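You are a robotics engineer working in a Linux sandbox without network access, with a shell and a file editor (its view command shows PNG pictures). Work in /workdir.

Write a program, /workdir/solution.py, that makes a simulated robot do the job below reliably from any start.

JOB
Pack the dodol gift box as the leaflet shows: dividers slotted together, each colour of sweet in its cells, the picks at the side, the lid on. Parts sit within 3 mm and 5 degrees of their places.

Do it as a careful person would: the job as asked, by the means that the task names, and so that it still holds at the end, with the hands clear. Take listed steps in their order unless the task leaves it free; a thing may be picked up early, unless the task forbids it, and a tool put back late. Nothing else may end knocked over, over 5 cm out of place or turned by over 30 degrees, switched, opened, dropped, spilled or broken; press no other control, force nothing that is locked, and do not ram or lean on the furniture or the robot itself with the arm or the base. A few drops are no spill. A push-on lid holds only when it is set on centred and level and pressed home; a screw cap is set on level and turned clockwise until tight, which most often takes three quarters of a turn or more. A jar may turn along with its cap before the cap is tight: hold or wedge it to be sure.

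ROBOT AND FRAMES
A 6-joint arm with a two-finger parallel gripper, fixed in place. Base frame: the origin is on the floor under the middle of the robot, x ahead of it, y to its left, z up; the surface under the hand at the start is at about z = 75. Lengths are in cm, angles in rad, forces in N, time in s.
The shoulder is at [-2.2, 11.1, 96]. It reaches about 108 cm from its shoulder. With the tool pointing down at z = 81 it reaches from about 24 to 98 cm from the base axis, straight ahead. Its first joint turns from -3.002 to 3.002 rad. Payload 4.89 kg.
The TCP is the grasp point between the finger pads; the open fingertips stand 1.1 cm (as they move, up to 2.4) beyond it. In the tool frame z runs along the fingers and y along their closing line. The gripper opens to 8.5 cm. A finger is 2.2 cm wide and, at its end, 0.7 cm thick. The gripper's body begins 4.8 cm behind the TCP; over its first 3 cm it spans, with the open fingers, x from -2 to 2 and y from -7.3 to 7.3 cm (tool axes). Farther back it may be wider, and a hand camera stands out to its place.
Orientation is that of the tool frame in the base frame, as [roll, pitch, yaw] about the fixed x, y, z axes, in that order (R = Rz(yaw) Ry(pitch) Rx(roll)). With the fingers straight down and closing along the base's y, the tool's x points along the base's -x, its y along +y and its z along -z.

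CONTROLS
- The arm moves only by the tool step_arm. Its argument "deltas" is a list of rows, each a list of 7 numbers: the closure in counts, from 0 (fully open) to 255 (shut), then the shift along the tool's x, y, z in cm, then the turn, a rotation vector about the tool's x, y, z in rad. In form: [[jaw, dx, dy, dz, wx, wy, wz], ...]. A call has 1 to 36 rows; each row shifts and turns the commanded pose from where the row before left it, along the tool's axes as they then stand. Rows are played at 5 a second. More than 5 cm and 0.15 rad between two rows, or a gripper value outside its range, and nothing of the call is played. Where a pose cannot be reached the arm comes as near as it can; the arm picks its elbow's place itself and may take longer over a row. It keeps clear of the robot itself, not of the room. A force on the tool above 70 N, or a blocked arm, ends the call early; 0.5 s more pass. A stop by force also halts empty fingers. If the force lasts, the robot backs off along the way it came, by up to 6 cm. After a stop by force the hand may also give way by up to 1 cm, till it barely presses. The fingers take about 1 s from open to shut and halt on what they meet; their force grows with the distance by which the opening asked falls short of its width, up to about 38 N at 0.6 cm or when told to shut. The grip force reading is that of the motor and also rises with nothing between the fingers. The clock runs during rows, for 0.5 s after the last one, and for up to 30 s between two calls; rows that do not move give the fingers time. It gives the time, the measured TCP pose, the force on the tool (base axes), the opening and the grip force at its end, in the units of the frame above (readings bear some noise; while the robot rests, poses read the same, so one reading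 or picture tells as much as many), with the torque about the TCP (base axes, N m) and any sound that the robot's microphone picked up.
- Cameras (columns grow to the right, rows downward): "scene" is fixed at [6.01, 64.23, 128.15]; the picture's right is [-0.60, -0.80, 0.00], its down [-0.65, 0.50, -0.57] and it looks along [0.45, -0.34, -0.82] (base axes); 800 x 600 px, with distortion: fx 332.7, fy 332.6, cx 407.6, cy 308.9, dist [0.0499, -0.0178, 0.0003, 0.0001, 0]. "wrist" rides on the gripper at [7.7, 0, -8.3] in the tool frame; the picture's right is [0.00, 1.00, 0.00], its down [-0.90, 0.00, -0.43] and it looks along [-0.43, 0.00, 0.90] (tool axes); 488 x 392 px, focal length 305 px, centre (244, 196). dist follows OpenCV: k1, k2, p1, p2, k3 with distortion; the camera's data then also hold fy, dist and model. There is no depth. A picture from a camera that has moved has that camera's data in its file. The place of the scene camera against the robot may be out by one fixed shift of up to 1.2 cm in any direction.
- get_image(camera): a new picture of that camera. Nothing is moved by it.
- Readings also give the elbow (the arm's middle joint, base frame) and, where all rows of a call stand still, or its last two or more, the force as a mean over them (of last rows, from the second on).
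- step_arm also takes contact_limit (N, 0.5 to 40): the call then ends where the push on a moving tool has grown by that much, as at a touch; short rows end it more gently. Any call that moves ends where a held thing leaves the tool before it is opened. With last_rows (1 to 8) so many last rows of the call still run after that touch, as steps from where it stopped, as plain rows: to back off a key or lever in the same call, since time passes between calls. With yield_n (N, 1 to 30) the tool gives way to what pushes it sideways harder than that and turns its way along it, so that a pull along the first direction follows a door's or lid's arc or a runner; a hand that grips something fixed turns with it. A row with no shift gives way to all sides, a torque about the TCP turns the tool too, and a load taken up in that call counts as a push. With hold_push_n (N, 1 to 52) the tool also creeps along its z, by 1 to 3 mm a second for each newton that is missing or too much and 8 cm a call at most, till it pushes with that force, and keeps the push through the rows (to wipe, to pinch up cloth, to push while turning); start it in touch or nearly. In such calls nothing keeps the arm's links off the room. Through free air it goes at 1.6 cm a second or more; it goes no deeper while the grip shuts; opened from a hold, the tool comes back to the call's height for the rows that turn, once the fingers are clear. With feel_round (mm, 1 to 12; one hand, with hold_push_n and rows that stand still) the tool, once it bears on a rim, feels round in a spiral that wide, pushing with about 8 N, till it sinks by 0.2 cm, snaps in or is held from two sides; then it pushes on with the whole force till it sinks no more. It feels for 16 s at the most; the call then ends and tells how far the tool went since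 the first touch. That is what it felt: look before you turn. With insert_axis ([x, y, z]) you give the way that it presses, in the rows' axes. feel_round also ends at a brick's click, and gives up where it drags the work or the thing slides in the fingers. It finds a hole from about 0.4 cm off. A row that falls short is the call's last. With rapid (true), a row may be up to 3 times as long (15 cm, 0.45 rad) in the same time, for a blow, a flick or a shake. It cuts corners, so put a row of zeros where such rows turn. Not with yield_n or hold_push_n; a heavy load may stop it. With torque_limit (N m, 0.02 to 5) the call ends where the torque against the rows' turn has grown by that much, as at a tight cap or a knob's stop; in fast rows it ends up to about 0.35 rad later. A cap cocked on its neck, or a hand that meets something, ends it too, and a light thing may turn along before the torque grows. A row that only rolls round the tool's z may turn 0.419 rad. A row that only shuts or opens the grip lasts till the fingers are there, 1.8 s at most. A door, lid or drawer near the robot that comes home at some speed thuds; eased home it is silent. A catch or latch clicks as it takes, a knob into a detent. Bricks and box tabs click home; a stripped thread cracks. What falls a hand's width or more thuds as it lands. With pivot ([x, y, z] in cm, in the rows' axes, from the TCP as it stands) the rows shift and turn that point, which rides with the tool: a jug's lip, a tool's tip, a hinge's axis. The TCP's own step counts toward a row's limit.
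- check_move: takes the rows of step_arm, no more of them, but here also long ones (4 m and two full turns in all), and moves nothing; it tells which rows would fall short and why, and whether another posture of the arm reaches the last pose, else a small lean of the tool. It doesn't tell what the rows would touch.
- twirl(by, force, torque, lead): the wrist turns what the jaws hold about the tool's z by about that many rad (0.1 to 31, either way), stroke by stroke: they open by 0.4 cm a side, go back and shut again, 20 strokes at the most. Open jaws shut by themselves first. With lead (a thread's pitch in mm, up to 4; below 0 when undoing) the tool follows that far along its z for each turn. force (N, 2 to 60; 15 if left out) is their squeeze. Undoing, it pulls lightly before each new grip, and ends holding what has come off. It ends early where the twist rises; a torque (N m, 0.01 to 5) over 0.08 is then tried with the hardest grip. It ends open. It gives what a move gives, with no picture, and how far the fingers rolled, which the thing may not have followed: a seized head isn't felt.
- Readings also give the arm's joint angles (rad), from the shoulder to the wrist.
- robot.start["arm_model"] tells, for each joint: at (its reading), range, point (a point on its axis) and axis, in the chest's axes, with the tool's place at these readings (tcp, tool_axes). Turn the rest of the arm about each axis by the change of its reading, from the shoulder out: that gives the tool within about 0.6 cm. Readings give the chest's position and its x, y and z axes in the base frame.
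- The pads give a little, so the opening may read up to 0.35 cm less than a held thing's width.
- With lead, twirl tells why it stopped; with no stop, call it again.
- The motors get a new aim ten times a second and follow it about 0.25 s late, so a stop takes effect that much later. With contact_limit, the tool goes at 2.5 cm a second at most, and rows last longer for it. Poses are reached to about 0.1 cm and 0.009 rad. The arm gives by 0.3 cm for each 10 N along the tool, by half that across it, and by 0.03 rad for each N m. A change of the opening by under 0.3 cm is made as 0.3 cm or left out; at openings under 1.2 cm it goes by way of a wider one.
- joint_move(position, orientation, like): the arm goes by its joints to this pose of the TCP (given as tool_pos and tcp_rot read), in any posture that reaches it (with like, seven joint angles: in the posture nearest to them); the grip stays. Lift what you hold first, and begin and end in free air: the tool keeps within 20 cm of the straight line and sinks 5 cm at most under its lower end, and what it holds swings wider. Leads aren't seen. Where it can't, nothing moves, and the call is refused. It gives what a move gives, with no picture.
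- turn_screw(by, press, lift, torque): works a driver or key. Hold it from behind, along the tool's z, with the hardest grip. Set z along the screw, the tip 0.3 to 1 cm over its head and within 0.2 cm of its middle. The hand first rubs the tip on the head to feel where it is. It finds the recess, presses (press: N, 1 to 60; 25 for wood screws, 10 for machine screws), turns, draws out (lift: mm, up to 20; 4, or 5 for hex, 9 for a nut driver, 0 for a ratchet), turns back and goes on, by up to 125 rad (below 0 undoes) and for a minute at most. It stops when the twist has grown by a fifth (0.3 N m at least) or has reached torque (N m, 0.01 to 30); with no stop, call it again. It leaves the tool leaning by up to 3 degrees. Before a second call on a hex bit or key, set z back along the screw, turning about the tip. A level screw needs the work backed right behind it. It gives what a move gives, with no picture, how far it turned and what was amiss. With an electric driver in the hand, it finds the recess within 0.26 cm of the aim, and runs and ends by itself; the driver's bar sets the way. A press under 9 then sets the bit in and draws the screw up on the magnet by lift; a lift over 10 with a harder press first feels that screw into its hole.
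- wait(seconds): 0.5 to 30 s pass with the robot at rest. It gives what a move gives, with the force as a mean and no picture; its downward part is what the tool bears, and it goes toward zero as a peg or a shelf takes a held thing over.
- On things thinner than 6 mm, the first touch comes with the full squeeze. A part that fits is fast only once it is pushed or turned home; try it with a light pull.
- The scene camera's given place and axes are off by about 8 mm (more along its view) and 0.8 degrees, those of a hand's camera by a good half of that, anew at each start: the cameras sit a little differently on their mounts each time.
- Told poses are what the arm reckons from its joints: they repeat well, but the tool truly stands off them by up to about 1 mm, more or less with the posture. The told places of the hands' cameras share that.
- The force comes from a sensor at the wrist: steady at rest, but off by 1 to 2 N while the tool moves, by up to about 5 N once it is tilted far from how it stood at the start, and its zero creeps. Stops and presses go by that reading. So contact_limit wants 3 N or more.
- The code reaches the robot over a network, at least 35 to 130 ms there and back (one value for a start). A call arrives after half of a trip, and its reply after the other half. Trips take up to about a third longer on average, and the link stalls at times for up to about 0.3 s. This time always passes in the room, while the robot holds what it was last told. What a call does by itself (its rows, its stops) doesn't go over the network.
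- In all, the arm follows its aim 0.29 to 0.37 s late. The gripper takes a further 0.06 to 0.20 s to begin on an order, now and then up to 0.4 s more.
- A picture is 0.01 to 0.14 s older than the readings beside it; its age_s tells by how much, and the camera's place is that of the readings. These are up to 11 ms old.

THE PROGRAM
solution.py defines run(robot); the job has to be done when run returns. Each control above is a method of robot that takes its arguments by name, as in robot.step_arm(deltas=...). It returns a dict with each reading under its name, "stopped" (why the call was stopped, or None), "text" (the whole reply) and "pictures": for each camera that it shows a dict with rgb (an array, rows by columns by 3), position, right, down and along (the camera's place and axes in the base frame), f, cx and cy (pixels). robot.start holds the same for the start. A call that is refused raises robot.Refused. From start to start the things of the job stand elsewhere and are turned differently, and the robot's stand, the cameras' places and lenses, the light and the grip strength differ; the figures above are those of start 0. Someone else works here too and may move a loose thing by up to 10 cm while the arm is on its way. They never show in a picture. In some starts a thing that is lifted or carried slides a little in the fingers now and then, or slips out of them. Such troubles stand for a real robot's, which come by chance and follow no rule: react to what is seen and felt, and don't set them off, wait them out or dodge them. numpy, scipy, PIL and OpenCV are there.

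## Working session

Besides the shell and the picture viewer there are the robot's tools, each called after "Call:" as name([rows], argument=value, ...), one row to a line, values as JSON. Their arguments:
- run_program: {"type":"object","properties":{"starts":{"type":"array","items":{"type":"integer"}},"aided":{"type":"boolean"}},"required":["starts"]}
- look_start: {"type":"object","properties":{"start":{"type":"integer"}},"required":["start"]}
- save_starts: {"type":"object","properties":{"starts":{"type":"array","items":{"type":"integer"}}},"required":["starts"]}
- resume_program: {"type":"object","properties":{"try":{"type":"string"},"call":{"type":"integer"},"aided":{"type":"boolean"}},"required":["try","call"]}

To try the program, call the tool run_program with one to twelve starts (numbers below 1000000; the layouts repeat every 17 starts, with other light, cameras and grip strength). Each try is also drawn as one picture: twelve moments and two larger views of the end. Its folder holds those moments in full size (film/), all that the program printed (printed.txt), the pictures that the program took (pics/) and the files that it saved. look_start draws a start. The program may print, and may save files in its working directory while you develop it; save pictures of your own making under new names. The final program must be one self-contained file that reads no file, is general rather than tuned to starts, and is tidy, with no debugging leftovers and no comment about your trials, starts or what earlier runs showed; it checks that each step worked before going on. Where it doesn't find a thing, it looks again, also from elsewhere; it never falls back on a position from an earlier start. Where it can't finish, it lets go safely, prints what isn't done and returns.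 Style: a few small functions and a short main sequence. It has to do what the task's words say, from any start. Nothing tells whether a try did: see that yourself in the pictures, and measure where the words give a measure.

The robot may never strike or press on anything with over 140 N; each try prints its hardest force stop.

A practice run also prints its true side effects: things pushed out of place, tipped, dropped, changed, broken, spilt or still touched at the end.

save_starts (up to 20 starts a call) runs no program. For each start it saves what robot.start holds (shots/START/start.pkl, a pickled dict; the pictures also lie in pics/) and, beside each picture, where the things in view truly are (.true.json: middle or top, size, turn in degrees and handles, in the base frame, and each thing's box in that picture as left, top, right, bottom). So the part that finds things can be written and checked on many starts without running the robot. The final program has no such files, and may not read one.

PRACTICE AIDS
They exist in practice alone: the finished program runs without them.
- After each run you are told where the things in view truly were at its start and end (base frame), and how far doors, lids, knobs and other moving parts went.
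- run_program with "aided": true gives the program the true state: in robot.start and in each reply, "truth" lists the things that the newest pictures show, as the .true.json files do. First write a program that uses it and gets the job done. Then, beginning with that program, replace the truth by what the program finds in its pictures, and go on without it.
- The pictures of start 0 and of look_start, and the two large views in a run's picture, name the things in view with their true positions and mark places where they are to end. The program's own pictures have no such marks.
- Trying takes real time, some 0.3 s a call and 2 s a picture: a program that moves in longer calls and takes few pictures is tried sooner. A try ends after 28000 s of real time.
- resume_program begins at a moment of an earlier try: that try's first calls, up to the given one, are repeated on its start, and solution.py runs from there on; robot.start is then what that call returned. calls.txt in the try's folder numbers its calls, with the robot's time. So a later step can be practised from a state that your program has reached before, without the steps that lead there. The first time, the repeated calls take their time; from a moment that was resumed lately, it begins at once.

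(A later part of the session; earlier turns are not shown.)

```bash
cd /workdir && cat mk.sh && wc -l src/*.py && cat src/a_geo.py src/b_vision.py
```

```text
#!/bin/sh
# ./mk.sh final | ./mk.sh [extra dev files...]
cd /workdir; if [ "$1" = final ]; then cat src/*.py > solution.py; else cat src/*.py dev/wrap.py "$@" > solution.py; fi; python3 -c "import solution" && wc -l solution.py
   63 src/a_geo.py
  270 src/b_vision.py
   65 src/c_things.py
   86 src/d_arm.py
   49 src/e_plan.py
  297 src/f_job.py
  830 total
"""Pack the dodol gift box: dividers, sweets by colour, bamboo picks, lid.

Everything is found with the wrist camera. A thing is first spotted by a flat template
and then measured by fitting the outline of a 3D model to the edges in the pictures.
Poses are 4 x 4 matrices in the base frame, in cm. A thing's origin is the middle of its foot.
The hand's frame is the tool's frame turned over: z up, the camera on the side of -x.
"""
from copy import copy
from dataclasses import dataclass
from itertools import product

import cv2
import numpy as np
from numpy.linalg import inv, norm
from scipy.spatial import ConvexHull
from scipy.spatial.transform import Rotation

TABLE = 75.0
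UP = np.array([0.0, 0.0, 1.0])


# ---------------------------------------------------------------- poses

def pose(x=0.0, y=0.0, z=0.0, rx=0.0, ry=0.0, rz=0.0):
    """A shift and a rotation vector as a matrix."""
    m = np.eye(4)
    m[:3, :3], m[:3, 3] = Rotation.from_rotvec([rx, ry, rz]).as_matrix(), (x, y, z)
    return m


def twist(m):
    """The six numbers of a pose."""
    return np.r_[m[:3, 3], Rotation.from_matrix(m[:3, :3]).as_rotvec()]


def moved(m, points):
    return points @ m[:3, :3].T + m[:3, 3]


def wrap(angle, period=2 * np.pi):
    return (angle + period / 2) % period - period / 2


def yaw_of(m):
    return np.arctan2(m[1, 0], m[0, 0])


def tilt_of(m):
    return np.arccos(np.clip(m[2, 2], -1, 1))


def apart(a, b):
    return norm(a[:2, 3] - b[:2, 3])


def bearing(m):
    """The direction in which a place lies from the robot."""
    return np.arctan2(m[1, 3], m[0, 3])


def swing(m):
    """How far a pose is turned from facing away from the robot."""
    return wrap(yaw_of(m) - bearing(m))

# ---------------------------------------------------------------- pictures

HUES = {'red': 0.0, 'brown': 1.0, 'gold': 1.3, 'green': 2.15, 'purple': -0.9}


def shade(rgb, colour):
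    """How strongly each pixel shows a hue, whatever the light; for 'white', how bright it is."""
    log = np.log(rgb + 8)
    if colour not in HUES:
        return log.mean(-1)
    chroma = (log[..., 0] - log[..., 1] + 1j * (log[..., 1] - log[..., 2])) * np.exp(-1j * HUES[colour])
    lit = np.clip(rgb[..., 1] / 50 - 0.5, 0, 1) if colour == 'gold' else 1     # deep shadows look golden too
    return np.maximum(chroma.real - abs(chroma.imag), 0) * lit


class Solid:
    """A convex piece of a model, with points along its edges."""

    def __init__(self, corners, colour=None, step=0.4):
        hull = ConvexHull(corners)
        self.colour, self.corners, self.planes, rows = colour, hull.points, hull.equations, []
        for i, j in ((i, j) for i, near in enumerate(hull.neighbors) for j in near if i < j):
            one, other = self.planes[i, :3], self.planes[j, :3]
            if one @ other < 0.999:
                a, b = hull.points[np.intersect1d(hull.simplices[i], hull.simplices[j])]
                n = max(round(norm(b - a) / step), min(4, int(norm(b - a) / 0.07) * (step < 0.25)), 1)
                rows += [(a + (b - a) * (k + 0.5) / n, (b - a) / norm(b - a), one, other) for k in range(n)]
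        self.points, self.tangents, self.one, self.other = np.array(rows).transpose(1, 0, 2)

    def outline(self, eye):
        """Which edge points lie on the outline as seen from the eye, leaving out edges seen end on."""
        sight = eye - self.points
        aslant = abs((sight * self.tangents).sum(1)) < 0.97 * norm(sight, axis=1)
        return aslant & ((sight * self.one).sum(1) * (sight * self.other).sum(1) < 0)

    def depth(self, eye, rays):
        """Where each ray enters the solid, in lengths of the ray; infinite where it misses."""
        slope = rays @ self.planes[:, :3].T + 1e-12
        t = -(self.planes @ [*eye, 1]) / slope
        enter, leave = np.where(slope < 0, t, 0).max(1), np.where(slope > 0, t, np.inf).min(1)
        return np.where(enter < leave, enter, np.inf)


class Rim(Solid):
    """A thin bright ring, such as the edge of a paper cup."""

    def __init__(self, radius, height):
        self.colour = 'rim'
        self.one = self.other = ring(1, 0, 48)
        self.points = self.corners = ring(radius, height, 48)
        self.tangents = np.cross(UP, self.one)

    def outline(self, eye):
        return np.ones(len(self.points), bool)

    def depth(self, eye, rays):
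        return np.full(len(rays), np.inf)


def block(x, y, z, colour=None, step=0.4):
    return Solid(list(product(x, y, z)), colour, step)


def ring(radius, height, count):
    a = np.arange(count) * 2 * np.pi / count
    return np.c_[radius * np.cos(a), radius * np.sin(a), np.full(count, height)]


def fingertip(gap):
    """How far the fingertips stand beyond the TCP."""
    return np.interp(gap, [1.6, 2.6, 3.85, 4.85, 6.25, 8.5], [2.42, 2.39, 2.27, 2.15, 1.85, 1.1])


def finger_parts(gap):
    """The corners of each finger's pad, back and link, in the hand's frame."""
    y, z = gap / 2, -fingertip(gap)
    parts = ((1.2, ((y - 0.05, z - 0.05), (y + 0.75, z - 0.05), (y + 0.75, 5), (y - 0.05, 5))),
             (0.85, ((y, z + 0.5), (y + 1.5, z + 0.5), (y + 1.7, z + 4), (y, z + 4))),
             (0.85, ((y, z + 3.9), (y + 3.1, z + 4.1), (6.6 + y / 4, 6), (1, 6))))
    return [np.array([(sx * x, sy * a, b) for sx in (1, -1) for a, b in side]) for sy in (1, -1) for x, side in parts]


def told_pose(picture):
    u, _, vt = np.linalg.svd(np.c_[picture['right'], picture['down'], picture['along']])
    m = pose(*picture['position'])
    m[:3, :3] = u @ vt
    return m


class Camera:
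    """The wrist camera: where the hand is from it as told, its colour balance and how it truly sits on its mount."""

    def __init__(self, to_hand):
        self.to_hand, self.gain, self.mount = to_hand, np.ones(3), np.eye(4)


class View:
    """One picture with the poses of the camera and of the hand."""

    def __init__(self, picture, gap, camera):
        self.raw, self.camera = picture['rgb'].astype(np.float32), camera
        self.f, self.centre = picture['f'], np.array([picture['cx'], picture['cy']])
        self.told = told_pose(picture)
        self.hand = self.told @ camera.to_hand
        self.hidden = [moved(self.hand, corners) for corners in finger_parts(gap)]

    def behind(self, model, at):
        """This view without what a thing hides."""
        view = copy(self)
        view.hidden = self.hidden + [moved(at, solid.corners) for solid in model]
        return view

    def eye(self, mount=None):
        return self.told @ (self.camera.mount if mount is None else mount)

    def pixels(self, points, mount=None):
        p = moved(inv(self.eye(mount)), points)
        return self.centre + self.f * p[..., :2] / np.maximum(p[..., 2:], 0.1)

    def rays(self, uv):
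        return np.c_[(uv - self.centre) / self.f, np.ones(len(uv))] @ self.eye()[:3, :3].T

    def clear(self, uv):
        """Which pixels lie in the picture and are not hidden by the fingers or by what they hold."""
        mask = np.pad(np.ones(np.array(self.raw.shape[:2]) - 4, np.uint8), 2)
        for corners in self.hidden:
            cv2.fillConvexPoly(mask, cv2.convexHull(np.int32(self.pixels(corners))), 0)
        return cv2.remap(mask, np.float32(uv).reshape(-1, uv.shape[-2], 2), None, cv2.INTER_NEAREST).reshape(uv.shape[:-1]) > 0

    def colours(self, uv):
        return self.camera.gain * cv2.remap(self.raw, uv.astype(np.float32), None, cv2.INTER_LINEAR,
                                            borderMode=cv2.BORDER_REPLICATE)


def white_balance(views):
    """Gains that make the brightest things (mats, paper, the box's floor) grey."""
    rgb = np.vstack([view.raw.reshape(-1, 3)[::7] for view in views])
    white = np.median(rgb[rgb.min(1) > np.percentile(rgb.min(1), 90)], 0)
    return 190 / white


# ---------------------------------------------------------------- measuring by outlines

def outline(model, at, view):
    """The visible outline of a model: its points, their pixels, outward normals and colours."""
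    eye, found = moved(inv(at), view.eye()[:3, 3]), []
    for solid in model:
        on = solid.outline(eye)
        if not on.any():
            continue
        points = solid.points[on]
        uv, ahead, outward = (view.pixels(moved(at, points + 0.01 * d))
                              for d in (0, solid.tangents[on], (solid.one + solid.other)[on]))
        normal = (ahead - uv)[:, ::-1] * (1, -1)
        normal *= (np.sign(((outward - uv) * normal).sum(1)) / (norm(normal, axis=1) + 1e-9))[:, None]
        keep = view.clear(uv + 2 * normal) & view.clear(uv - 2 * normal)
        rays = view.rays(np.vstack([uv + 0.2 * normal, uv + 2.5 * normal])) @ at[:3, :3]
        far = norm(points - eye, axis=1) / norm(rays, axis=1).reshape(2, -1)
        for other in model:
            if other is not solid and other.colour != 'cup':
                depth = other.depth(eye, rays).reshape(2, -1)
                keep &= (np.isinf(depth) if other.colour == solid.colour else depth > far - 0.3).all(0)
        found.append((points[keep], uv[keep], normal[keep], np.full(keep.sum(), solid.colour, object)))
    return [np.concatenate(column) for column in zip(*found)]


def clearness(rgb, colour):
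    """How much each place of some colour profiles looks like the edge of a part (1 is plain to see)."""
    if colour == 'cup':
        return norm(np.log((rgb[:, 1:-7] + 8) / (rgb[:, 7:-1] + 8)), axis=2) / 0.6
    f = shade(rgb, colour)
    if colour == 'rim':
        return (f[:, 4:-4] - np.maximum(f[:, :-8], f[:, 8:])) / 0.15
    return (f[:, 1:-7] - f[:, 7:-1]) / (0.3 if colour in HUES else 0.15)


def find_edges(view, uv, normal, colour, reach):
    """How far along each normal the picture shows the edge (px), and how clearly (0 to 1)."""
    s = np.arange(-reach - 2, reach + 2.1, 0.5)
    line, side = uv[:, None] + s[:, None] * normal[:, None], normal[:, None, ::-1] * (1, -1)
    rgb = np.mean([view.colours(line + k * side) for k in (-1.2, 0, 1.2)], 0)
    clear = np.zeros((len(uv), len(s) - 8))
    for name in set(colour):
        clear[colour == name] = clearness(rgb[colour == name], name)
    best, rows = (clear * (1 - 0.4 * (s[4:-4] / reach) ** 2)).argmax(1), np.arange(len(uv))
    near = rgb[rows[:, None], best[:, None] + np.arange(9)]
    slope = np.maximum(np.einsum('nkc,nc->nk', np.diff(near, axis=1), near[:, 8] - near[:, 0]), 0) ** 2
    fine = slope @ np.arange(-1.75, 2, 0.5) / (slope.sum(1) + 1e-6)
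    return s[best + 4] + fine * (colour != 'rim'), np.clip(clear[rows, best], 0, 1)


def share(confirmed, normals):
    """How much of an outline is confirmed; short edges count nearly as much as long ones."""
    sector = np.int32(np.round(np.arctan2(*normals.T) * 4 / np.pi)) % 8
    weight = 1 / (np.bincount(sector)[sector] + 5)
    return confirmed @ weight / max(weight.sum(), 1.5)


def fit(model, at, views, freedom, reaches=(8, 4, 2, 2), mount_freedom=(0,) * 6):
    """Move a model until its outline lies on the edges in the views.

    freedom: how far the pose may be off along and about the thing's axes (0 holds it).
    Returns the pose and the share of the outline that the pictures confirm.
    """
    spread, camera = np.r_[freedom, mount_freedom], views[0].camera
    free, x, first, mount = np.flatnonzero(spread), np.zeros(12), at, camera.mount
    for reach in reaches:
        seen = []
        for view in views:
            points, uv, normal, colour = outline(model, at, view)
            if len(uv):
                offset, weight = find_edges(view, uv, normal, colour, reach)
                seen.append((view, points, uv + offset[:, None] * normal, normal, weight))
        if not seen:
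            return at, 0.0

        def misfit(x):
            thing, sitting = first @ pose(*x[:6]), mount @ pose(*x[6:])
            return np.concatenate([((view.pixels(moved(thing, points), sitting) - uv) * normal).sum(1)
                                   for view, points, uv, normal, _ in seen])

        weight, error = np.concatenate([s[4] for s in seen]), misfit(x)
        slopes = np.array([misfit(x + 1e-4 * np.eye(12)[k]) - error for k in free]).T / 1e-4
        step = np.zeros(len(free))
        for scale in np.geomspace(reach, 0.2 * reach, 6):
            trust = weight ** 2 / (1 + ((error + slopes @ step) / scale) ** 2) ** 2
            step = -np.linalg.solve(slopes.T * trust @ slopes + np.diag(spread[free] ** -2.0),
                                    slopes.T * trust @ error + x[free] / spread[free] ** 2)
        x[free] += step
        at, camera.mount = first @ pose(*x[:6]), mount @ pose(*x[6:])
    return at, share(weight * np.exp(-(error + slopes @ step) ** 2 / 2), np.vstack([s[3] for s in seen]))


def refit(model, at, view, freedom):
    """Fit a thing that has most likely stayed where it was, but may have moved."""
    return max((fit(model, at, [view], freedom, reaches) for reaches in ((6, 3, 2, 2), (32, 24, 12, 6, 3, 2))),
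               key=lambda f: f[1])


# ---------------------------------------------------------------- spotting by templates

def spot(view, kind, near=None, radius=36, count=5):
    """The likeliest rough poses of a kind of thing in a view, best first."""
    middle = view.eye()[:2, 3] + 18 * view.hand[:2, 0] if near is None else near[:2, 3]
    span, k = (np.arange(-round(4 * r), round(4 * r) + 1) / 4 for r in (radius + kind.reach, kind.reach))
    x, y = np.meshgrid(middle[0] + span, middle[1] + span)
    uv = view.pixels(np.dstack([x, y, np.full_like(x, kind.level + kind.plane)]))
    seen, rgb = view.clear(uv), view.colours(uv)
    if not seen.any():
        return []
    rgb[~seen] = np.median(rgb[seen], 0)
    maps = [np.float32(shade(rgb, colour)) for colour, *_ in kind.marks]
    best, best_yaw = np.zeros(x.shape), np.zeros(x.shape)
    for yaw in np.arange(0, np.pi, 0.8 / kind.reach if kind.reach > 4 else np.pi):
        along, across = np.cos(yaw) * k + np.sin(yaw) * k[:, None], np.cos(yaw) * k[:, None] - np.sin(yaw) * k
        score = np.inf
        for picture, (_, (a, b), *bands, contrast) in zip(maps, kind.marks):
            d = np.maximum(abs(along) - a, abs(across) - b)
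            on, off = ((d > low) & (d < high) for low, high in bands)
            score = np.minimum(score, cv2.filter2D(picture, -1, (on / on.sum() - off / off.sum()) / contrast))
        best_yaw[score > best], best = yaw, np.maximum(best, score)
    best[(np.hypot(x - middle[0], y - middle[1]) > radius) | ~seen] = 0
    found = []
    while len(found) < count and best.max() > 0.6:
        i = np.unravel_index(best.argmax(), best.shape)
        found.append(pose(x[i], y[i], kind.level, rz=best_yaw[i]))
        along, across, _ = moved(inv(found[-1]), np.dstack([x, y, 0 * x])).transpose(2, 0, 1)
        best[(abs(along) < kind.reach) & (abs(across) < 2.5)] = 0
    return found
```

```bash
cd /workdir && cat src/c_things.py src/d_arm.py src/e_plan.py
```

```text
# ---------------------------------------------------------------- the things

@dataclass(eq=False)
class Kind:
    """A kind of thing: its shape, and how it is spotted and measured."""
    name: str
    model: list
    half: tuple         # its half length and half width
    reach: float        # the radius of its template
    level: float        # the usual height of its foot
    plane: float        # the height of its marks over its foot
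    marks: list         # (colour, half sizes, band of distances that shows it, band that doesn't, contrast)
    freedom: tuple      # how far a rough pose may be off
    guesses: tuple = (np.eye(4),)
    sure: float = 0.55  # the share of its outline that has to be confirmed

    def distance(self, at, point):
        """How far a point lies beside such a thing."""
        return norm(np.maximum(abs(moved(inv(at), point)[:2]) - self.half, 0))


def frame(x, y, width, z):
    """Four red bars round a rectangle of half sizes x and y."""
    return [bar for s in (1, -1) for bar in (block((s * x, s * (x - width)), (-y, y), z, 'red'),
                                             block((-x, x), (s * y, s * (y - width)), z, 'red'))]


def sweet_kind(colour):
    pyramid = np.vstack([ring(1.42, 0.86, 3), ring(-0.81, 0.86, 3), ring(0.86, 1.9, 3), ring(0, 2.86, 1)])
    cup = np.vstack([ring(1.65, 0, 24), ring(1.885, 1.63, 24)])
    leans = [(0, 0), *ring(0.4, 0, 6)[:, :2]]
    guesses = [pose(z=1.5) @ pose(rx=rx, ry=ry) @ pose(z=-1.5, rz=k * np.pi / 6) for rx, ry in leans for k in range(4)]
    return Kind(colour + ' sweet', [Solid(pyramid, colour, 0.2), Rim(1.9, 1.63), Solid(cup, 'cup', 0.3)],
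                (1.9, 1.9), 3, TABLE + 0.6, 1.5, [(colour, (0, 0), (-1, 0.9), (1.9, 2.6), 0.35)],
                (0.4, 0.4, 0.4, 0.15, 0.15, 0.3), guesses, 0.5)


def divider_kind(name, slots, bar):
    teeth = [block(x, (-0.15, 0.15), slots, 'gold', 0.2) for x in ((-8.35, -3.06), (-2.64, 2.64), (3.06, 8.35))]
    return Kind(name, [block((-8.35, 8.35), (-0.15, 0.15), bar, 'gold', 0.2), *teeth], (8.35, 0.15), 9.5, TABLE + 0.8, 1.6,
                [('gold', (8.2, 0.15), (-1, 0), (1.4, 2.0), 0.3)], (0.5, 0.5, 0.3, 0.03, 0.02, 0.05),
                [pose(x) for x in (-1.5, 0, 1.5)], 0.62)


BOX = Kind('box', [*frame(9.95, 8.7, 0.25, (0, 4)), block((7.2, 7.45), (-8.45, 8.45), (0.4, 2.4), 'red'),
                   block((-9.7, 9.7), (-8.45, 8.45), (0, 0.4), 'floor')], (9.95, 8.7), 13, TABLE, 4,
           [('red', (9.95, 8.7), (-0.4, 0.05), (-7, -4.5), 0.4)], (1, 1, 0, 0, 0, 0.1),
           (np.eye(4), pose(rz=np.pi)), 0.45)
LID = Kind('lid', [*frame(10.34, 9.09, 1.45, (1.79, 1.95)), *frame(10.34, 9.09, 0.25, (0, 1.95)),
                   block((-10.34, 10.34), (-0.6, 0.6), (1.95, 2.03), 'gold')], (10.34, 9.09), 13, TABLE + 0.8, 2,
           [('red', (10.35, 9.1), (-1.3, -0.2), (-4, -2.5), 0.5), ('gold', (9.5, 0.3), (-1, 0), (2, 3), 0.4)],
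           (0.6, 0.6, 0.5, 0.05, 0.05, 0.05))
PACKET = Kind('packet of picks', [block((-6.5, 6.5), (-0.8, 0.8), (1.59, 1.6), 'white', 0.2)], (6.5, 0.8), 8, TABLE + 0.4, 1.6,
              [('white', (6.5, 0.8), (-0.35, -0.05), (0.2, 0.7), 0.15), ('white', (3.8, 0.3), (0.2, 0.45), (-1, 0), 0.1)],
              (0.5, 0.5, 0.5, 0.03, 0.06, 0.05), [pose(x, y) for x in (-2, 0, 2) for y in (-1.1, 0, 1.1)], 0.75)
SLOTS_UP = divider_kind('divider with slots up', (1, 2), (0, 1))
SLOTS_DOWN = divider_kind('divider with slots down', (0, 1), (1, 2))
SWEETS = {colour: sweet_kind(colour) for colour in ('brown', 'green', 'purple')}


def measure(kind, rough, views, reach=8):
    """The best fit from a rough pose, and the share of the outline that confirms it."""
    tries = [fit(kind.model, rough @ guess, views, kind.freedom, (reach, reach / 2, 3)) for guess in kind.guesses]
    return fit(kind.model, max(tries, key=lambda t: t[1])[0], views, kind.freedom, (3, 2, 2))

# ---------------------------------------------------------------- the arm

FLIP = pose(ry=np.pi)       # from the hand's frame to the tool's, and back


class Mishap(Exception):
    """A step went wrong and has to be begun again."""


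def path(start, goal, step, turn=0.045):
    """Hand poses up to a goal. While the hand turns it draws in, clear of the leaflet."""
    first, last = (np.r_[m[:3, 3], twist(pose(rz=-yaw_of(m)) @ m)[3:], bearing(m) + swing(m)] for m in (start, goal))
    way = last - first
    count = int(max(norm(way[:3]) / step, norm(way[3:]) / turn)) + 1
    bow = max(abs(way[6]) - 0.6, 0) * np.interp(max(first[0], last[0]), (50, 65), (0, 5))
    for t in np.arange(1, count + 1) / count:
        x, y, z, *lean, yaw = first + t * way
        yield pose(x - bow * np.sin(np.pi * t), y, z, rz=yaw) @ pose(0, 0, 0, *lean)


class Arm:
    """Moves the hand to poses in the base frame and takes pictures."""

    def __init__(self, robot):
        self.robot, self.jaw = robot, 0
        self.read(robot.start)
        self.camera = Camera(inv(told_pose(robot.start['pictures']['wrist'])) @ self.hand)

    def read(self, reply):
        tool = pose(*reply['tool_pos'])
        tool[:3, :3] = Rotation.from_euler('xyz', reply['tcp_rot']).as_matrix()
        self.hand, self.gap = tool @ FLIP, reply['finger_gap']
        self.holding = reply['grasp_force'] > 3 and self.gap > 0.15

    def rows(self, poses):
        tools = [m @ FLIP for m in (self.hand, *poses)]
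        return [[self.jaw, *twist(inv(a) @ b).tolist()] for a, b in zip(tools, tools[1:])]

    def play(self, poses, **options):
        """Go through the poses; tells whether nothing stopped the hand."""
        poses = list(poses)
        for k in range(0, len(poses), 36):
            reply = self.robot.step_arm(deltas=self.rows(poses[k:k + 36]), **options)
            self.read(reply)
            if reply['stopped']:
                return False
        return True

    def reaches(self, goal):
        rows = self.rows(path(self.hand, goal, 8, 0.2))
        return len(rows) <= 36 and 'every row is in reach' in self.robot.check_move(deltas=rows)['text']

    def go(self, goal):
        """Move through free air, gently if something is held."""
        if not self.play([*path(self.hand, goal, *((0.9, 0.045) if self.holding else (3, 0.09))), goal, goal]):
            raise Mishap('a move was stopped')

    def feel(self, goal, force=4.0):
        """Go slowly and stop at a touch; returns how far short of the goal the hand is."""
        self.play(path(self.hand, goal, 0.3, 0.025), contact_limit=force)
        return norm(goal[:3, 3] - self.hand[:3, 3])

    def shake_down(self, goal):
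        """Sink slowly while swaying, so that an edge finds the gap that it is near."""
        sway = [m @ pose(0.15 * np.sin(np.pi * k / 8), 0.33 * min(k / 24, 1) ** 2 * np.sin(np.pi * k / 6))
                for k, m in enumerate(path(self.hand, goal, 0.025, 0.01))]
        self.play(sway, contact_limit=15)

    def settle(self, goal, off):
        """Come to a pose exactly. The joints stick in tiny moves, so it is neared from all sides in turn."""
        for k in range(8):
            aside = goal @ pose(0.25 * np.cos(2.4 * k), 0.25 * np.sin(2.4 * k), 0.1, rz=0.02 * (-1) ** k)
            if not self.play([*path(self.hand, aside, 0.9), aside, goal, goal]):
                raise Mishap('a move was stopped')
            if off(self.hand) < 1:
                break

    def grip(self, jaw):
        self.jaw = jaw
        self.play([self.hand])

    def look(self):
        view = View(self.robot.get_image(camera='wrist')['pictures']['wrist'], self.gap, self.camera)
        self.hand = view.hand
        return view

# ---------------------------------------------------------------- the leaflet

@dataclass
class Hold:
    """How a kind of thing is held and set in."""
    jaws: tuple         # closures to approach, to hold and to let go
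    width: float        # its width between the fingers
    tips: float         # the height of the fingertips over its foot
    back: float         # the hand is so far off its middle, to show its near end to the camera
    turns: int          # the number of turns in which it looks the same
    slide: tuple        # how far it may have slid in the fingers
    play: tuple         # how exactly its ends are lined up, along and across it
    drop: float         # it is let go so far over its seat
    press: float = 0.0  # or pressed home with this force


@dataclass
class Step:
    kind: Kind
    hold: Hold
    place: np.ndarray               # in the frame of the box, whose x points to the side channel
    fingers: np.ndarray = None      # how the fingers stand to it, if not square

    def grips(self):
        """The hand's two poses in the thing's frame."""
        hold, stand = self.hold, np.eye(4) if self.fingers is None else self.fingers
        return [stand @ pose(rz=turn) @ pose(-hold.back, 0, hold.tips + fingertip(hold.width)) for turn in (0, np.pi)]


BY_FACES = Hold((195, 255, 215), 0.3, 0.85, 0.8, 2, (0.3, 0.05, 0, 0, 0, 0.005), (0.05, 0.04), 0.1)
BY_CUP = Hold((115, 156, 137), 3.8, 0.85, 0, 3, (0.3, 0.1, 0.3, 0.05, 0.15, 0.1), (0.06, 0.07), 1.3)
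BY_SIDES = Hold((150, 217, 190), 1.6, 1.0, 0, 2, (0.3, 0.1, 0.1, 0, 0.02, 0.01), (0.08, 0.08), 2.75)
BY_TAB = Hold((170, 255, 170), 0.6, 2.6, 1.2, 2, (0.3, 0.1, 0.2, 0.01, 0.02, 0.01), (0.06, 0.07), 0, 10)
GRID, PITCH, FLOOR, RIM = -1.25, 5.715, 0.4, 4.0
CELLS = {'brown': ((-1, 1), (0, 0), (1, -1)), 'green': ((0, 1), (1, 0), (-1, -1)), 'purple': ((1, 1), (-1, 0), (0, -1))}


def sweet_step(colour, i, j):
    """The fingers stand where the cell has no high wall; in a corner they stand aslant."""
    fingers = pose(rz=np.pi / 2) if i >= 0 else pose(rz=-j * np.pi / 4) @ pose(0.45 * abs(j))
    return Step(SWEETS[colour], BY_CUP, pose(GRID + i * PITCH, j * PITCH, FLOOR), fingers)


STEPS = [*(Step(SLOTS_UP, BY_FACES, pose(GRID, s * PITCH / 2, FLOOR)) for s in (1, -1)),
         *(Step(SLOTS_DOWN, BY_FACES, pose(GRID + s * PITCH / 2, 0, FLOOR, rz=np.pi / 2)) for s in (1, -1)),
         *(sweet_step(colour, i, j) for colour, cells in CELLS.items() for i, j in cells),
         Step(PACKET, BY_SIDES, pose(8.575, 0, FLOOR, rz=np.pi / 2)),
         Step(LID, BY_TAB, pose(0, 0, 2.35))]
```

```bash
cd /workdir && cat src/f_job.py; cat dev/wrap.py dev/x8.py dev/lg.py dev/sh.sh
```

```text
# ---------------------------------------------------------------- finding things

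LOOKOUTS = ((34, 52, 0), (34, 18, 0), (34, -16, 0), (60, -16, 0.15), (60, 18, 0.15), (58, 50, 0.2))
COUNTS = {LID: 0, SLOTS_UP: 4, PACKET: 2, **{kind: 3 for kind in SWEETS.values()}}
LEANS = (0, 0.15, 0.3, 0.45, 0.6)
CARRY = 5.5     # the height at which things are carried


def raised(m, height):
    return pose(z=height) @ m


def facing_out(m, z):
    """A level pose at the place of another that faces away from the robot."""
    return pose(m[0, 3], m[1, 3], z, rz=bearing(m))


def sightings(kind, views, count):
    """Where things of a kind seem to be, and how surely; the surest first."""
    kept = []
    found = [measure(kind, rough, [view], 5) for view in views for rough in spot(view, kind, count=count + 1)]
    for at, sure in sorted(found, key=lambda f: -f[1]):
        if sure > 0.25 and all(kind.distance(other, at[:3, 3]) > 1.5 for other, _ in kept):
            kept.append((at, sure))
    return kept[:count + 1]


def box_in(views):
    """The box, which is not to be mistaken for its lid."""
    lids = [at for at, sure in sightings(LID, views, 0) if sure > 0.7]
    for at, _ in sightings(BOX, views, 2):
        if all(apart(at, lid) > 9 for lid in lids):
            return at
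    raise Mishap('the box is not to be seen')


class Bench:
    """What the pictures have shown of the table."""

    def __init__(self, arm):
        self.arm, self.box, self.loose, self.packed, self.rounds = arm, None, [], [], 0

    def survey(self, kinds):
        """Look the whole table over, each time from other places."""
        arm, views = self.arm, []
        arm.grip(0)
        shift, turn = ((0, 0), (6, 0.3), (3, -0.3))[self.rounds % 3]
        self.rounds += 1
        for x, y, lean in LOOKOUTS:
            arm.go(pose(x + shift, y, TABLE + 37, rz=turn) @ pose(ry=-lean))
            views.append(arm.look())
        if self.box is None:
            arm.camera.gain = white_balance(views)
            self.calibrate(box_in(views))
        elif fit(BOX.model, self.box, views, BOX.freedom)[1] < 0.3:
            self.box = box_in(views)
        self.loose = [e for e in self.loose if e[0] not in kinds]
        self.loose += [(kind, at, sure) for kind in kinds for at, sure in sightings(kind, views, COUNTS[kind])
                       if not self.is_packed(at)]

    def is_packed(self, at):
        return any(apart(at, self.box @ step.place) < 1.2 for step in self.packed)

    def calibrate(self, rough):
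        """Learn how the camera sits on the hand, from four views of the box."""
        arm, views = self.arm, []
        for yaw, height, ahead in ((0, 19, 0), (-1.4, 17, 1), (1.4, 17, 1), (0.5, 24, 3)):
            arm.go(pose(*rough[:2, 3], TABLE + height, rz=yaw) @ pose(ahead))
            views.append(arm.look())
        box, _ = measure(BOX, rough, views[:1], 30)
        box, sure = fit(BOX.model, box, views, (2, 2, 0, 0, 0, 0.1), (25, 20, 12, 8, 4, 2, 2), (0.6,) * 3 + (0.015,) * 3)
        if sure < 0.6:
            arm.camera.mount = np.eye(4)
            raise Mishap('the box could not be measured')
        self.box = box

    def track_box(self, view):
        """Measure the box anew, since it is light and gets nudged."""
        box, sure = refit(BOX.model, self.box, view, (0.5, 0.5, 0, 0, 0, 0.03))
        if sure < 0.3:
            raise Mishap('the box is not where it was')
        self.box = box

    def inspect(self, kind, rough):
        """Look at a thing from near by and from its side; gives its pose and the view."""
        arm, height = self.arm, 8 + kind.reach
        middle = facing_out(rough, TABLE)
        if kind.reach > 4:
            middle = middle @ pose(rz=wrap(swing(rough) + np.pi / 2, np.pi))
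        arm.grip(0)
        arm.go(first_in_reach(arm, [middle @ pose(ry=-lean) @ pose(-height / 4, 0, height) for lean in LEANS]))
        view = arm.look()
        rivals = (SLOTS_UP, SLOTS_DOWN) if kind in (SLOTS_UP, SLOTS_DOWN) else (kind,)
        found = [(*measure(rival, start, [view], 12), rival) for rival in rivals
                 for start in (rough, *spot(view, kind, rough, 2, 1))]
        at, sure, rival = max(found, key=lambda f: f[1])
        return (at, view) if sure > kind.sure and rival is kind else None

    def find(self, kind):
        """A loose thing of this kind, the nearest of the surest first."""
        listed = SLOTS_UP if kind is SLOTS_DOWN else kind
        for entry in sorted((e for e in self.loose if e[0] is listed), key=lambda e: (e[2] < kind.sure, e[1][0, 3])):
            seen = self.inspect(kind, entry[1])
            if seen:
                self.loose = [e for e in self.loose if e is not entry]
                return seen
        raise Mishap(f'no {kind.name} was found')

    def room(self, point):
        """How far a point lies from everything known."""
        things = [(BOX, self.box), *((kind, at) for kind, at, sure in self.loose if sure > kind.sure)]
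        return min(kind.distance(at, point) for kind, at in things)

    def free_spot(self):
        spots = [pose(x, y, TABLE) for x in range(38, 56, 3) for y in range(0, 32, 3)]
        return facing_out(max(spots, key=lambda m: self.room(m[:3, 3])), TABLE)


def first_in_reach(arm, poses):
    for m in poses:
        if arm.reaches(m):
            return m
    raise Mishap('it is out of reach')


# ---------------------------------------------------------------- picking

def ways_to_take(bench, step, at):
    """Hand poses that take a thing, each with the thing's pose in the hand; the handiest first."""
    ways = []
    for k, grip in product(range(step.hold.turns), step.grips()):
        hand = at @ pose(rz=2 * np.pi * k / step.hold.turns) @ grip
        room = min(bench.room(moved(hand, np.array([0, side * (step.hold.width / 2 + 1.2), 0]))) for side in (1, -1))
        cost = swing(hand) ** 2 + swing(bench.box @ step.place @ grip) ** 2 + 6 * max(1.5 - room, 0)
        ways.append((cost, hand, inv(grip)))
    ways = [way[1:] for way in sorted(ways, key=lambda way: way[0])]
    if step.hold is BY_CUP:
        rim = at @ pose(z=1.6, rz=-swing(at))
        hands = [rim @ pose(ry=-lean) @ pose(z=1.5) for lean in np.arange(0, 1.1, 0.15)]
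        ways += [(hand, inv(hand) @ at) for hand in hands if tilt_of(hand) < 0.65]
    return ways


def in_hand(arm, step, held, view):
    """The thing's pose in the hand, as a picture shows it."""
    if not arm.holding:
        raise Mishap(f'the {step.kind.name} is not in the fingers')
    at, sure = refit(step.kind.model, view.hand @ held, view, step.hold.slide)
    if sure < 0.25:
        raise Mishap(f'the {step.kind.name} is not to be seen in the fingers')
    return inv(view.hand) @ at


def pick(bench, step):
    """Take a loose thing and lift it; gives its pose in the hand."""
    arm, kind = bench.arm, step.kind
    at, view = bench.find(kind)
    ways = ways_to_take(bench, step, at)
    hand = first_in_reach(arm, [hand for hand, _ in ways])
    held = next(held for way, held in ways if way is hand)
    arm.jaw = step.hold.jaws[0]
    arm.go(hand @ pose(z=8))
    views = [view, arm.look()]
    at, _ = fit(kind.model, hand @ held, views, kind.freedom, (12, 6, 3, 2, 2))
    if fit(kind.model, at, views[1:], (0.02,) * 2 + (0,) * 4, (3,))[1] < 0.35:
        raise Mishap(f'the {kind.name} is no longer there')
    hand = at @ inv(held)
    arm.go(hand @ pose(z=5))
    if arm.feel(hand) > 0.5:
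        raise Mishap(f'the fingers met something beside the {kind.name}')
    arm.grip(step.hold.jaws[1])
    if not arm.holding or abs(arm.gap - step.hold.width) > 0.4:
        raise Mishap(f'the fingers missed the {kind.name}')
    held = inv(arm.hand) @ at
    arm.go(hand @ pose(z=TABLE + CARRY - at[2, 3]))
    return in_hand(arm, step, held, arm.look())


# ---------------------------------------------------------------- placing

def set_down(arm, step, held, at):
    """Stand the held thing on the table and let go."""
    hand = at @ inv(held)
    arm.go(raised(hand, CARRY))
    arm.feel(raised(hand, -0.2))
    arm.grip(step.hold.jaws[0])
    arm.go(arm.hand @ pose(z=8))


def over(bench, step, height):
    """The pose of a thing over its place, with its foot at a height over the table."""
    return raised(bench.box @ step.place, height - step.place[2, 3])


def sight(bench, step, held):
    """Measure the held thing and the box under it in one picture; gives the thing's pose in the hand."""
    view = bench.arm.look()
    held = in_hand(bench.arm, step, held, view)
    bench.track_box(view.behind(step.kind.model, view.hand @ held))
    return held


def slot_in(bench, step, held):
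    """Take a divider past the rim aslant, turn it square between the walls and shake it down between its ribs."""
    arm, aslant = bench.arm, pose(rz=0.27)
    held = sight(bench, step, held)
    arm.go(over(bench, step, RIM + 0.8) @ aslant @ inv(held))
    if arm.feel(over(bench, step, 3) @ aslant @ inv(held)) > 0.5:
        raise Mishap(f'the {step.kind.name} does not pass the rim')
    arm.feel(over(bench, step, 3) @ inv(held))
    held = sight(bench, step, held)
    arm.feel(over(bench, step, 2.75) @ inv(held))
    arm.shake_down(over(bench, step, 1.25) @ inv(held))
    return arm.feel(over(bench, step, FLOOR - 0.2) @ inv(held), 6) < 0.75


def lower_in(bench, step, held):
    """Line a thing up exactly, just over the rim, and take it straight down."""
    arm, hold = bench.arm, step.hold
    for _ in range(4):
        held = sight(bench, step, held)
        above = over(bench, step, RIM + 0.5)

        def off(hand):
            x, y, z, _, _, turn = abs(twist(inv(above) @ hand @ held))
            return max(x / hold.play[0], (y + turn * step.kind.half[0]) / hold.play[1], z / 0.3)

        if off(arm.hand) < 1.2:
            break
        arm.settle(above @ inv(held), off)
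    return arm.feel(over(bench, step, step.place[2, 3] + hold.drop) @ inv(held)) < 0.6


def place(bench, step, held):
    """Set the held thing into its place and let go."""
    arm, hold = bench.arm, step.hold
    for _ in range(3):
        arm.go(over(bench, step, CARRY) @ inv(held))
        if (slot_in if hold is BY_FACES else lower_in)(bench, step, held):
            break
        arm.go(raised(arm.hand, CARRY + TABLE - (arm.hand @ held)[2, 3]))
    else:
        raise Mishap(f'the {step.kind.name} does not go in')
    if hold.press:
        arm.feel(raised(arm.hand, -1), hold.press)
    arm.grip(hold.jaws[2])
    arm.go(raised(arm.hand, 8))


def check(bench, step):
    """See that a thing sits in its place."""
    view, kind = bench.arm.look(), step.kind
    if kind is not LID:
        bench.track_box(view)
    at, sure = fit(kind.model, bench.box @ step.place, [view], (0.5, 0.5, 0, 0, 0, 0.1), (16, 8, 4, 2, 2))
    x, y, _, _, _, turn = twist(inv(bench.box @ step.place) @ at)
    if sure < 0.35 or np.hypot(x, y) > 0.27 or abs(turn) > np.radians(4.5):
        raise Mishap(f'the {kind.name} does not sit right')


# ---------------------------------------------------------------- the job

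def pack(bench, step):
    """One step of the leaflet. A sweet that is held askew is first stood down and taken anew."""
    held = pick(bench, step)
    if min(norm(twist(held @ grip)[3:]) for grip in step.grips()) > 0.14 and step.hold is BY_CUP:
        spot = bench.free_spot() @ pose(rz=yaw_of(held))
        set_down(bench.arm, step, held, spot)
        bench.loose.append((step.kind, spot, 1))
        held = pick(bench, step)
    place(bench, step, held)
    check(bench, step)
    bench.packed.append(step)


def run(robot):
    arm = Arm(robot)
    bench = Bench(arm)
    lost = True
    for step in STEPS:
        for _ in range(3):
            try:
                if lost:
                    bench.survey([SLOTS_UP if step.kind is SLOTS_DOWN else step.kind] if bench.loose else COUNTS)
                lost = False
                pack(bench, step)
                break
            except Mishap as mishap:
                print(f'Trying again: {mishap}.')
                lost = True
                arm.grip(step.hold.jaws[2])
                arm.play(path(arm.hand, raised(arm.hand, 8), 3))
        else:
            print('Not done:', ', '.join(step.kind.name for step in STEPS[len(bench.packed):]))
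            break
    arm.play(path(arm.hand, pose(40, 15, TABLE + 30), 3))

# ================================================================ dev logging
import pickle as _pk, time as _tm, traceback as _tb, sys as _sys
_LOG=open('log.txt','w'); _VIEWS=[]; _EV=[]; _N=[0]; _T=[0.0]
_print=print
def _p(*a):
    _print(f'[{_N[0]}]',*a,file=_LOG,flush=True)
print=lambda *a:_p('PRINT',*a)
def _f(m):
    t=twist(m); return '('+' '.join(f'{v:.2f}' for v in t[:3])+' | '+' '.join(f'{v:.1f}' for v in np.degrees(t[3:]))+')'
class _Proxy:
    def __init__(s,r): s.r=r; s.start=r.start; s.Refused=r.Refused; s.truth=None
    def __getattr__(s,n):
        f=getattr(s.r,n)
        def g(**k):
            _N[0]+=1; rep=f(**k); s.last=rep
            if rep.get('stopped'): _p('  STOP',rep['stopped'][:60],'t',rep.get('time'),rep.get('tool_pos'),'F',rep.get('force'),'T',rep.get('wrist_torque'),'gap',rep.get('finger_gap'))
            for l in rep.get('text','').split('\n'):
                if 'sound' in l or 'hear' in l: _p('  SOUND',l)
            return rep
        return g
_look=Arm.look
def _look2(s):
    v=_look(s); v.n=_N[0]; v.truth=s.robot.last.get('truth')
    _VIEWS.append(dict(n=v.n,hand=v.hand,gap=s.gap,told=v.told,truth=v.truth,by=_sys._getframe(1).f_code.co_name,mount=s.camera.mount,gain=s.camera.gain)); return v
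Arm.look=_look2
_fit=fit
def _name(model):
    return next((k.name for k in (BOX,LID,PACKET,SLOTS_UP,SLOTS_DOWN,*SWEETS.values()) if k.model is model),'?')
def fit(model,at,views,*a,**k):
    r=_fit(model,at,views,*a,**k); by=_sys._getframe(1).f_code.co_name
    if by=='<genexpr>': return r
    up=_sys._getframe(2).f_code.co_name
    if by!='measure' or (up=='inspect' and a[1]==(3,2,2)):
        _p('  fit',by,_name(model),[v.n for v in views],f'{r[1]:.2f}','moved',_f(inv(at)@r[0]),'at',_f(r[0]) if by in('measure','calibrate') else '')
        _EV.append(dict(n=_N[0],by=by,name=_name(model),views=[v.n for v in views],init=at,at=r[0],sure=r[1]))
    return r
_refit=refit
def refit(model,at,view,*a,**k):
    r=_refit(model,at,view,*a,**k); by=_sys._getframe(1).f_code.co_name
    _p('  fit',by,_name(model),[view.n],f'{r[1]:.2f}','moved',_f(inv(at)@r[0]))
    _EV.append(dict(n=_N[0],by=by,name=_name(model),views=[view.n],init=at,at=r[0],sure=r[1])); return r
def _trace(o,n,show=lambda a,r:''):
    f=getattr(o,n) if o else globals()[n]
    def g(*a,**k):
        try: r=f(*a,**k)
        except Mishap as m:
            if not getattr(m,'told',0): _p('MISHAP in',n,m); m.told=1
            raise
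        s=show(a,r)
        if s: _p(n,s)
        return r
    if o: setattr(o,n,g)
    else: globals()[n]=g
_trace(Arm,'feel',lambda a,r:f'short {r:.2f} z {a[0].hand[2,3]-75:.2f} F {a[0].robot.last["force"]}')
_trace(Arm,'grip',lambda a,r:f'{a[1]} gap {a[0].gap} {a[0].robot.last["grasp_force"]}N t {a[0].robot.last["time"]} {a[0].robot.last["tool_pos"]}' if a[1] in(255,156,217) else '')
_trace(Arm,'shake_down',lambda a,r:f'z {a[0].hand[2,3]-75:.2f} F {a[0].robot.last["force"]} T {a[0].robot.last["wrist_torque"]}')
_trace(Arm,'settle',lambda a,r:f'off {a[2](a[0].hand):.2f}')
_trace(Bench,'survey',lambda a,r:'; '.join(f'{k.name[:7]} {m[0,3]:.0f},{m[1,3]:.0f} {s:.2f}' for k,m,s in a[0].loose)+' mount '+_f(a[0].arm.camera.mount))
_trace(None,'pick',lambda a,r:f'{a[1].kind.name} held '+_f(r))
_trace(None,'pack',lambda a,r:f'DONE {a[1].kind.name} ===========')
_run=run
def run(robot):
    t=_tm.time()
    try: _run(_Proxy(robot))
    except BaseException:
        _p(_tb.format_exc()); raise
    finally:
        _p('real',round(_tm.time()-t)); _pk.dump(dict(views=_VIEWS,ev=_EV),open('log.pkl','wb'))
def look_round(arm,p,tag):
    ns=[]
    for yaw in (-1.0,0,1.0):
        m=facing_out(p,TABLE)
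        arm.go(first_in_reach(arm,[m@pose(ry=-l)@pose(rz=yaw)@pose(-2,0,13) for l in LEANS])); ns.append(arm.look().n)
    _p('ROUND',tag,ns,p[:2,3].round(1).tolist())
def drop(arm,goal,jaw):
    d=goal[:3,3]-arm.hand[:3,3]; d[2]=0; d/=norm(d)
    arm.go(pose(*(-d*4.5))@goal)
    rows=arm.rows([pose(*(d*0.9*k))@goal for k in range(-4,4)])
    for r in rows[2:]: r[0]=jaw
    arm.jaw=jaw; arm.read(arm.robot.step_arm(deltas=rows)); arm.grip(jaw); arm.go(raised(arm.hand,6)); arm.grip(0)
def _run(robot):
    arm=Arm(robot); b=Bench(arm); rng=np.random.default_rng(int(robot.start['pictures']['wrist']['rgb'].sum())%1000)
    b.survey(COUNTS); mode=MODE(robot)
    def attempt(f):
        try: f()
        except Mishap as m:
            p=arm.hand; arm.grip(100); arm.go(raised(arm.hand,6)); arm.grip(0)
            if 'stopped' in str(m): look_round(arm,p,'slip')
    def lose(step,where,pitch=0,roll=0,jaw=100):
        def f():
            held=pick(b,step)
            if where=='box': at=b.box@pose(rng.uniform(-8,7),rng.uniform(-7,7),CARRY)@pose(rz=yaw_of(step.place)+rng.normal()*.3)
            elif where=='here': at=arm.hand@held@pose(rng.uniform(-1,1),rng.uniform(-1.5,1.5))
            else: at=raised(where,CARRY)@pose(rz=yaw_of(held))
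            hand=at@inv(held)
            if pitch or roll: hand=pose(z=1.5)@hand@pose(rx=roll,ry=pitch)
            drop(arm,hand,jaw); look_round(arm,at,step.kind.name.replace(' ','_'))
        attempt(f)
    spots=[facing_out(pose(x,y),TABLE) for x,y in ((40,28),(38,14),(42,44),(48,31),(36,37))]
    if mode==0:
        for s in STEPS[:4]: attempt(lambda:pack(b,s))
        S=STEPS[4:13]
        for k,i in enumerate((0,3,6)): lose(S[i],spots[k],pitch=1.0)
        for i in (1,4,7): lose(S[i],'box')
        lose(S[2],pose(*b.box[:2,3],TABLE)@pose(-6,30),pitch=1.0)
        lose(STEPS[13],'box'); lose(STEPS[14],'box',jaw=170)
    else:
        lose(STEPS[0],'here',jaw=170); lose(STEPS[0],'box',jaw=170); lose(STEPS[2],spots[0],roll=.3,jaw=170); lose(STEPS[2],'box',roll=.2,jaw=170)
        lose(STEPS[13],pose(*b.box[:2,3],TABLE)@pose(-10,33),roll=.9)
        S=STEPS[4:13]
        for k,i in enumerate((0,1,3,6)): lose(S[i],spots[k+1],pitch=1.1)
        lose(S[4],'here'); lose(S[7],'here')
MODE=lambda robot:int(robot.start['tool_pos'][2]*100)%2
from lib import *
import json
KINDS={k.name:k for k in (BOX,LID,PACKET,SLOTS_UP,SLOTS_DOWN,*SWEETS.values())}
class Run:
    def __init__(s,d):
        s.d=glob.glob(f'/workdir/runs/{d}')[0]; L=pickle.load(open(s.d+'/log.pkl','rb')); s.V={v['n']:v for v in L['views']}; s.ev=L['ev']
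        fs=sorted(glob.glob(s.d+'/pics/*_wrist.png'),key=lambda f:int(os.path.basename(f).split('_')[0]))[1:]; s.F={n:f[:-4] for n,f in zip(s.V,fs)}
        if len(fs)!=len(s.V): print('pics',len(fs),len(s.V))
        s.cam=Camera(); s.cam.mount,s.cam.gain=L['views'][-1]['mount'],L['views'][-1]['gain']
    def view(s,n):
        f=s.F[n]; p=json.load(open(f+'.json')); p['rgb']=cv2.imread(f+'.png')[...,::-1]
        v=View(p,s.V[n]['gap'],s.cam); v.truth=s.V[n]['truth']; v.n=n; return v
    def fits(s,n,by=None): return [e for e in s.ev if e['n']==n and (by is None or e['by']==by)]
    def show(s,n,sc=1,crop=None,gain=1.0,by=None):
        v=s.view(n); im=draw(v,None,None,sc,gain=gain); at=None
        for e in s.fits(n,by):
            at=e['at']
            for u in outline(KINDS[e['name']].model,at,v)[1]: cv2.circle(im,tuple(np.round((u+.5)*sc-.5).astype(int).tolist()),1 if sc>1.5 else 0,(255,255,0),-1)
        if crop: im=im[int(crop[1]*sc):int(crop[3]*sc),int(crop[0]*sc):int(crop[2]*sc)].copy()
        cv2.putText(im,str(n),(3,14),0,0.5,(0,255,255),1); return im
#!/bin/sh
# sh.sh run_start from to [exclude regex]
awk -v a=$2 -v b=$3 '{n=substr($1,2,length($1)-2)+0; if(n>=a && n<=b) print}' /workdir/runs/$1/log.txt | grep -v -E "${4:-XXXX}" | sed 's/divider with slots/div/; s/the force on the tool changed by as much a*/force/' | cut -c1-180
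```

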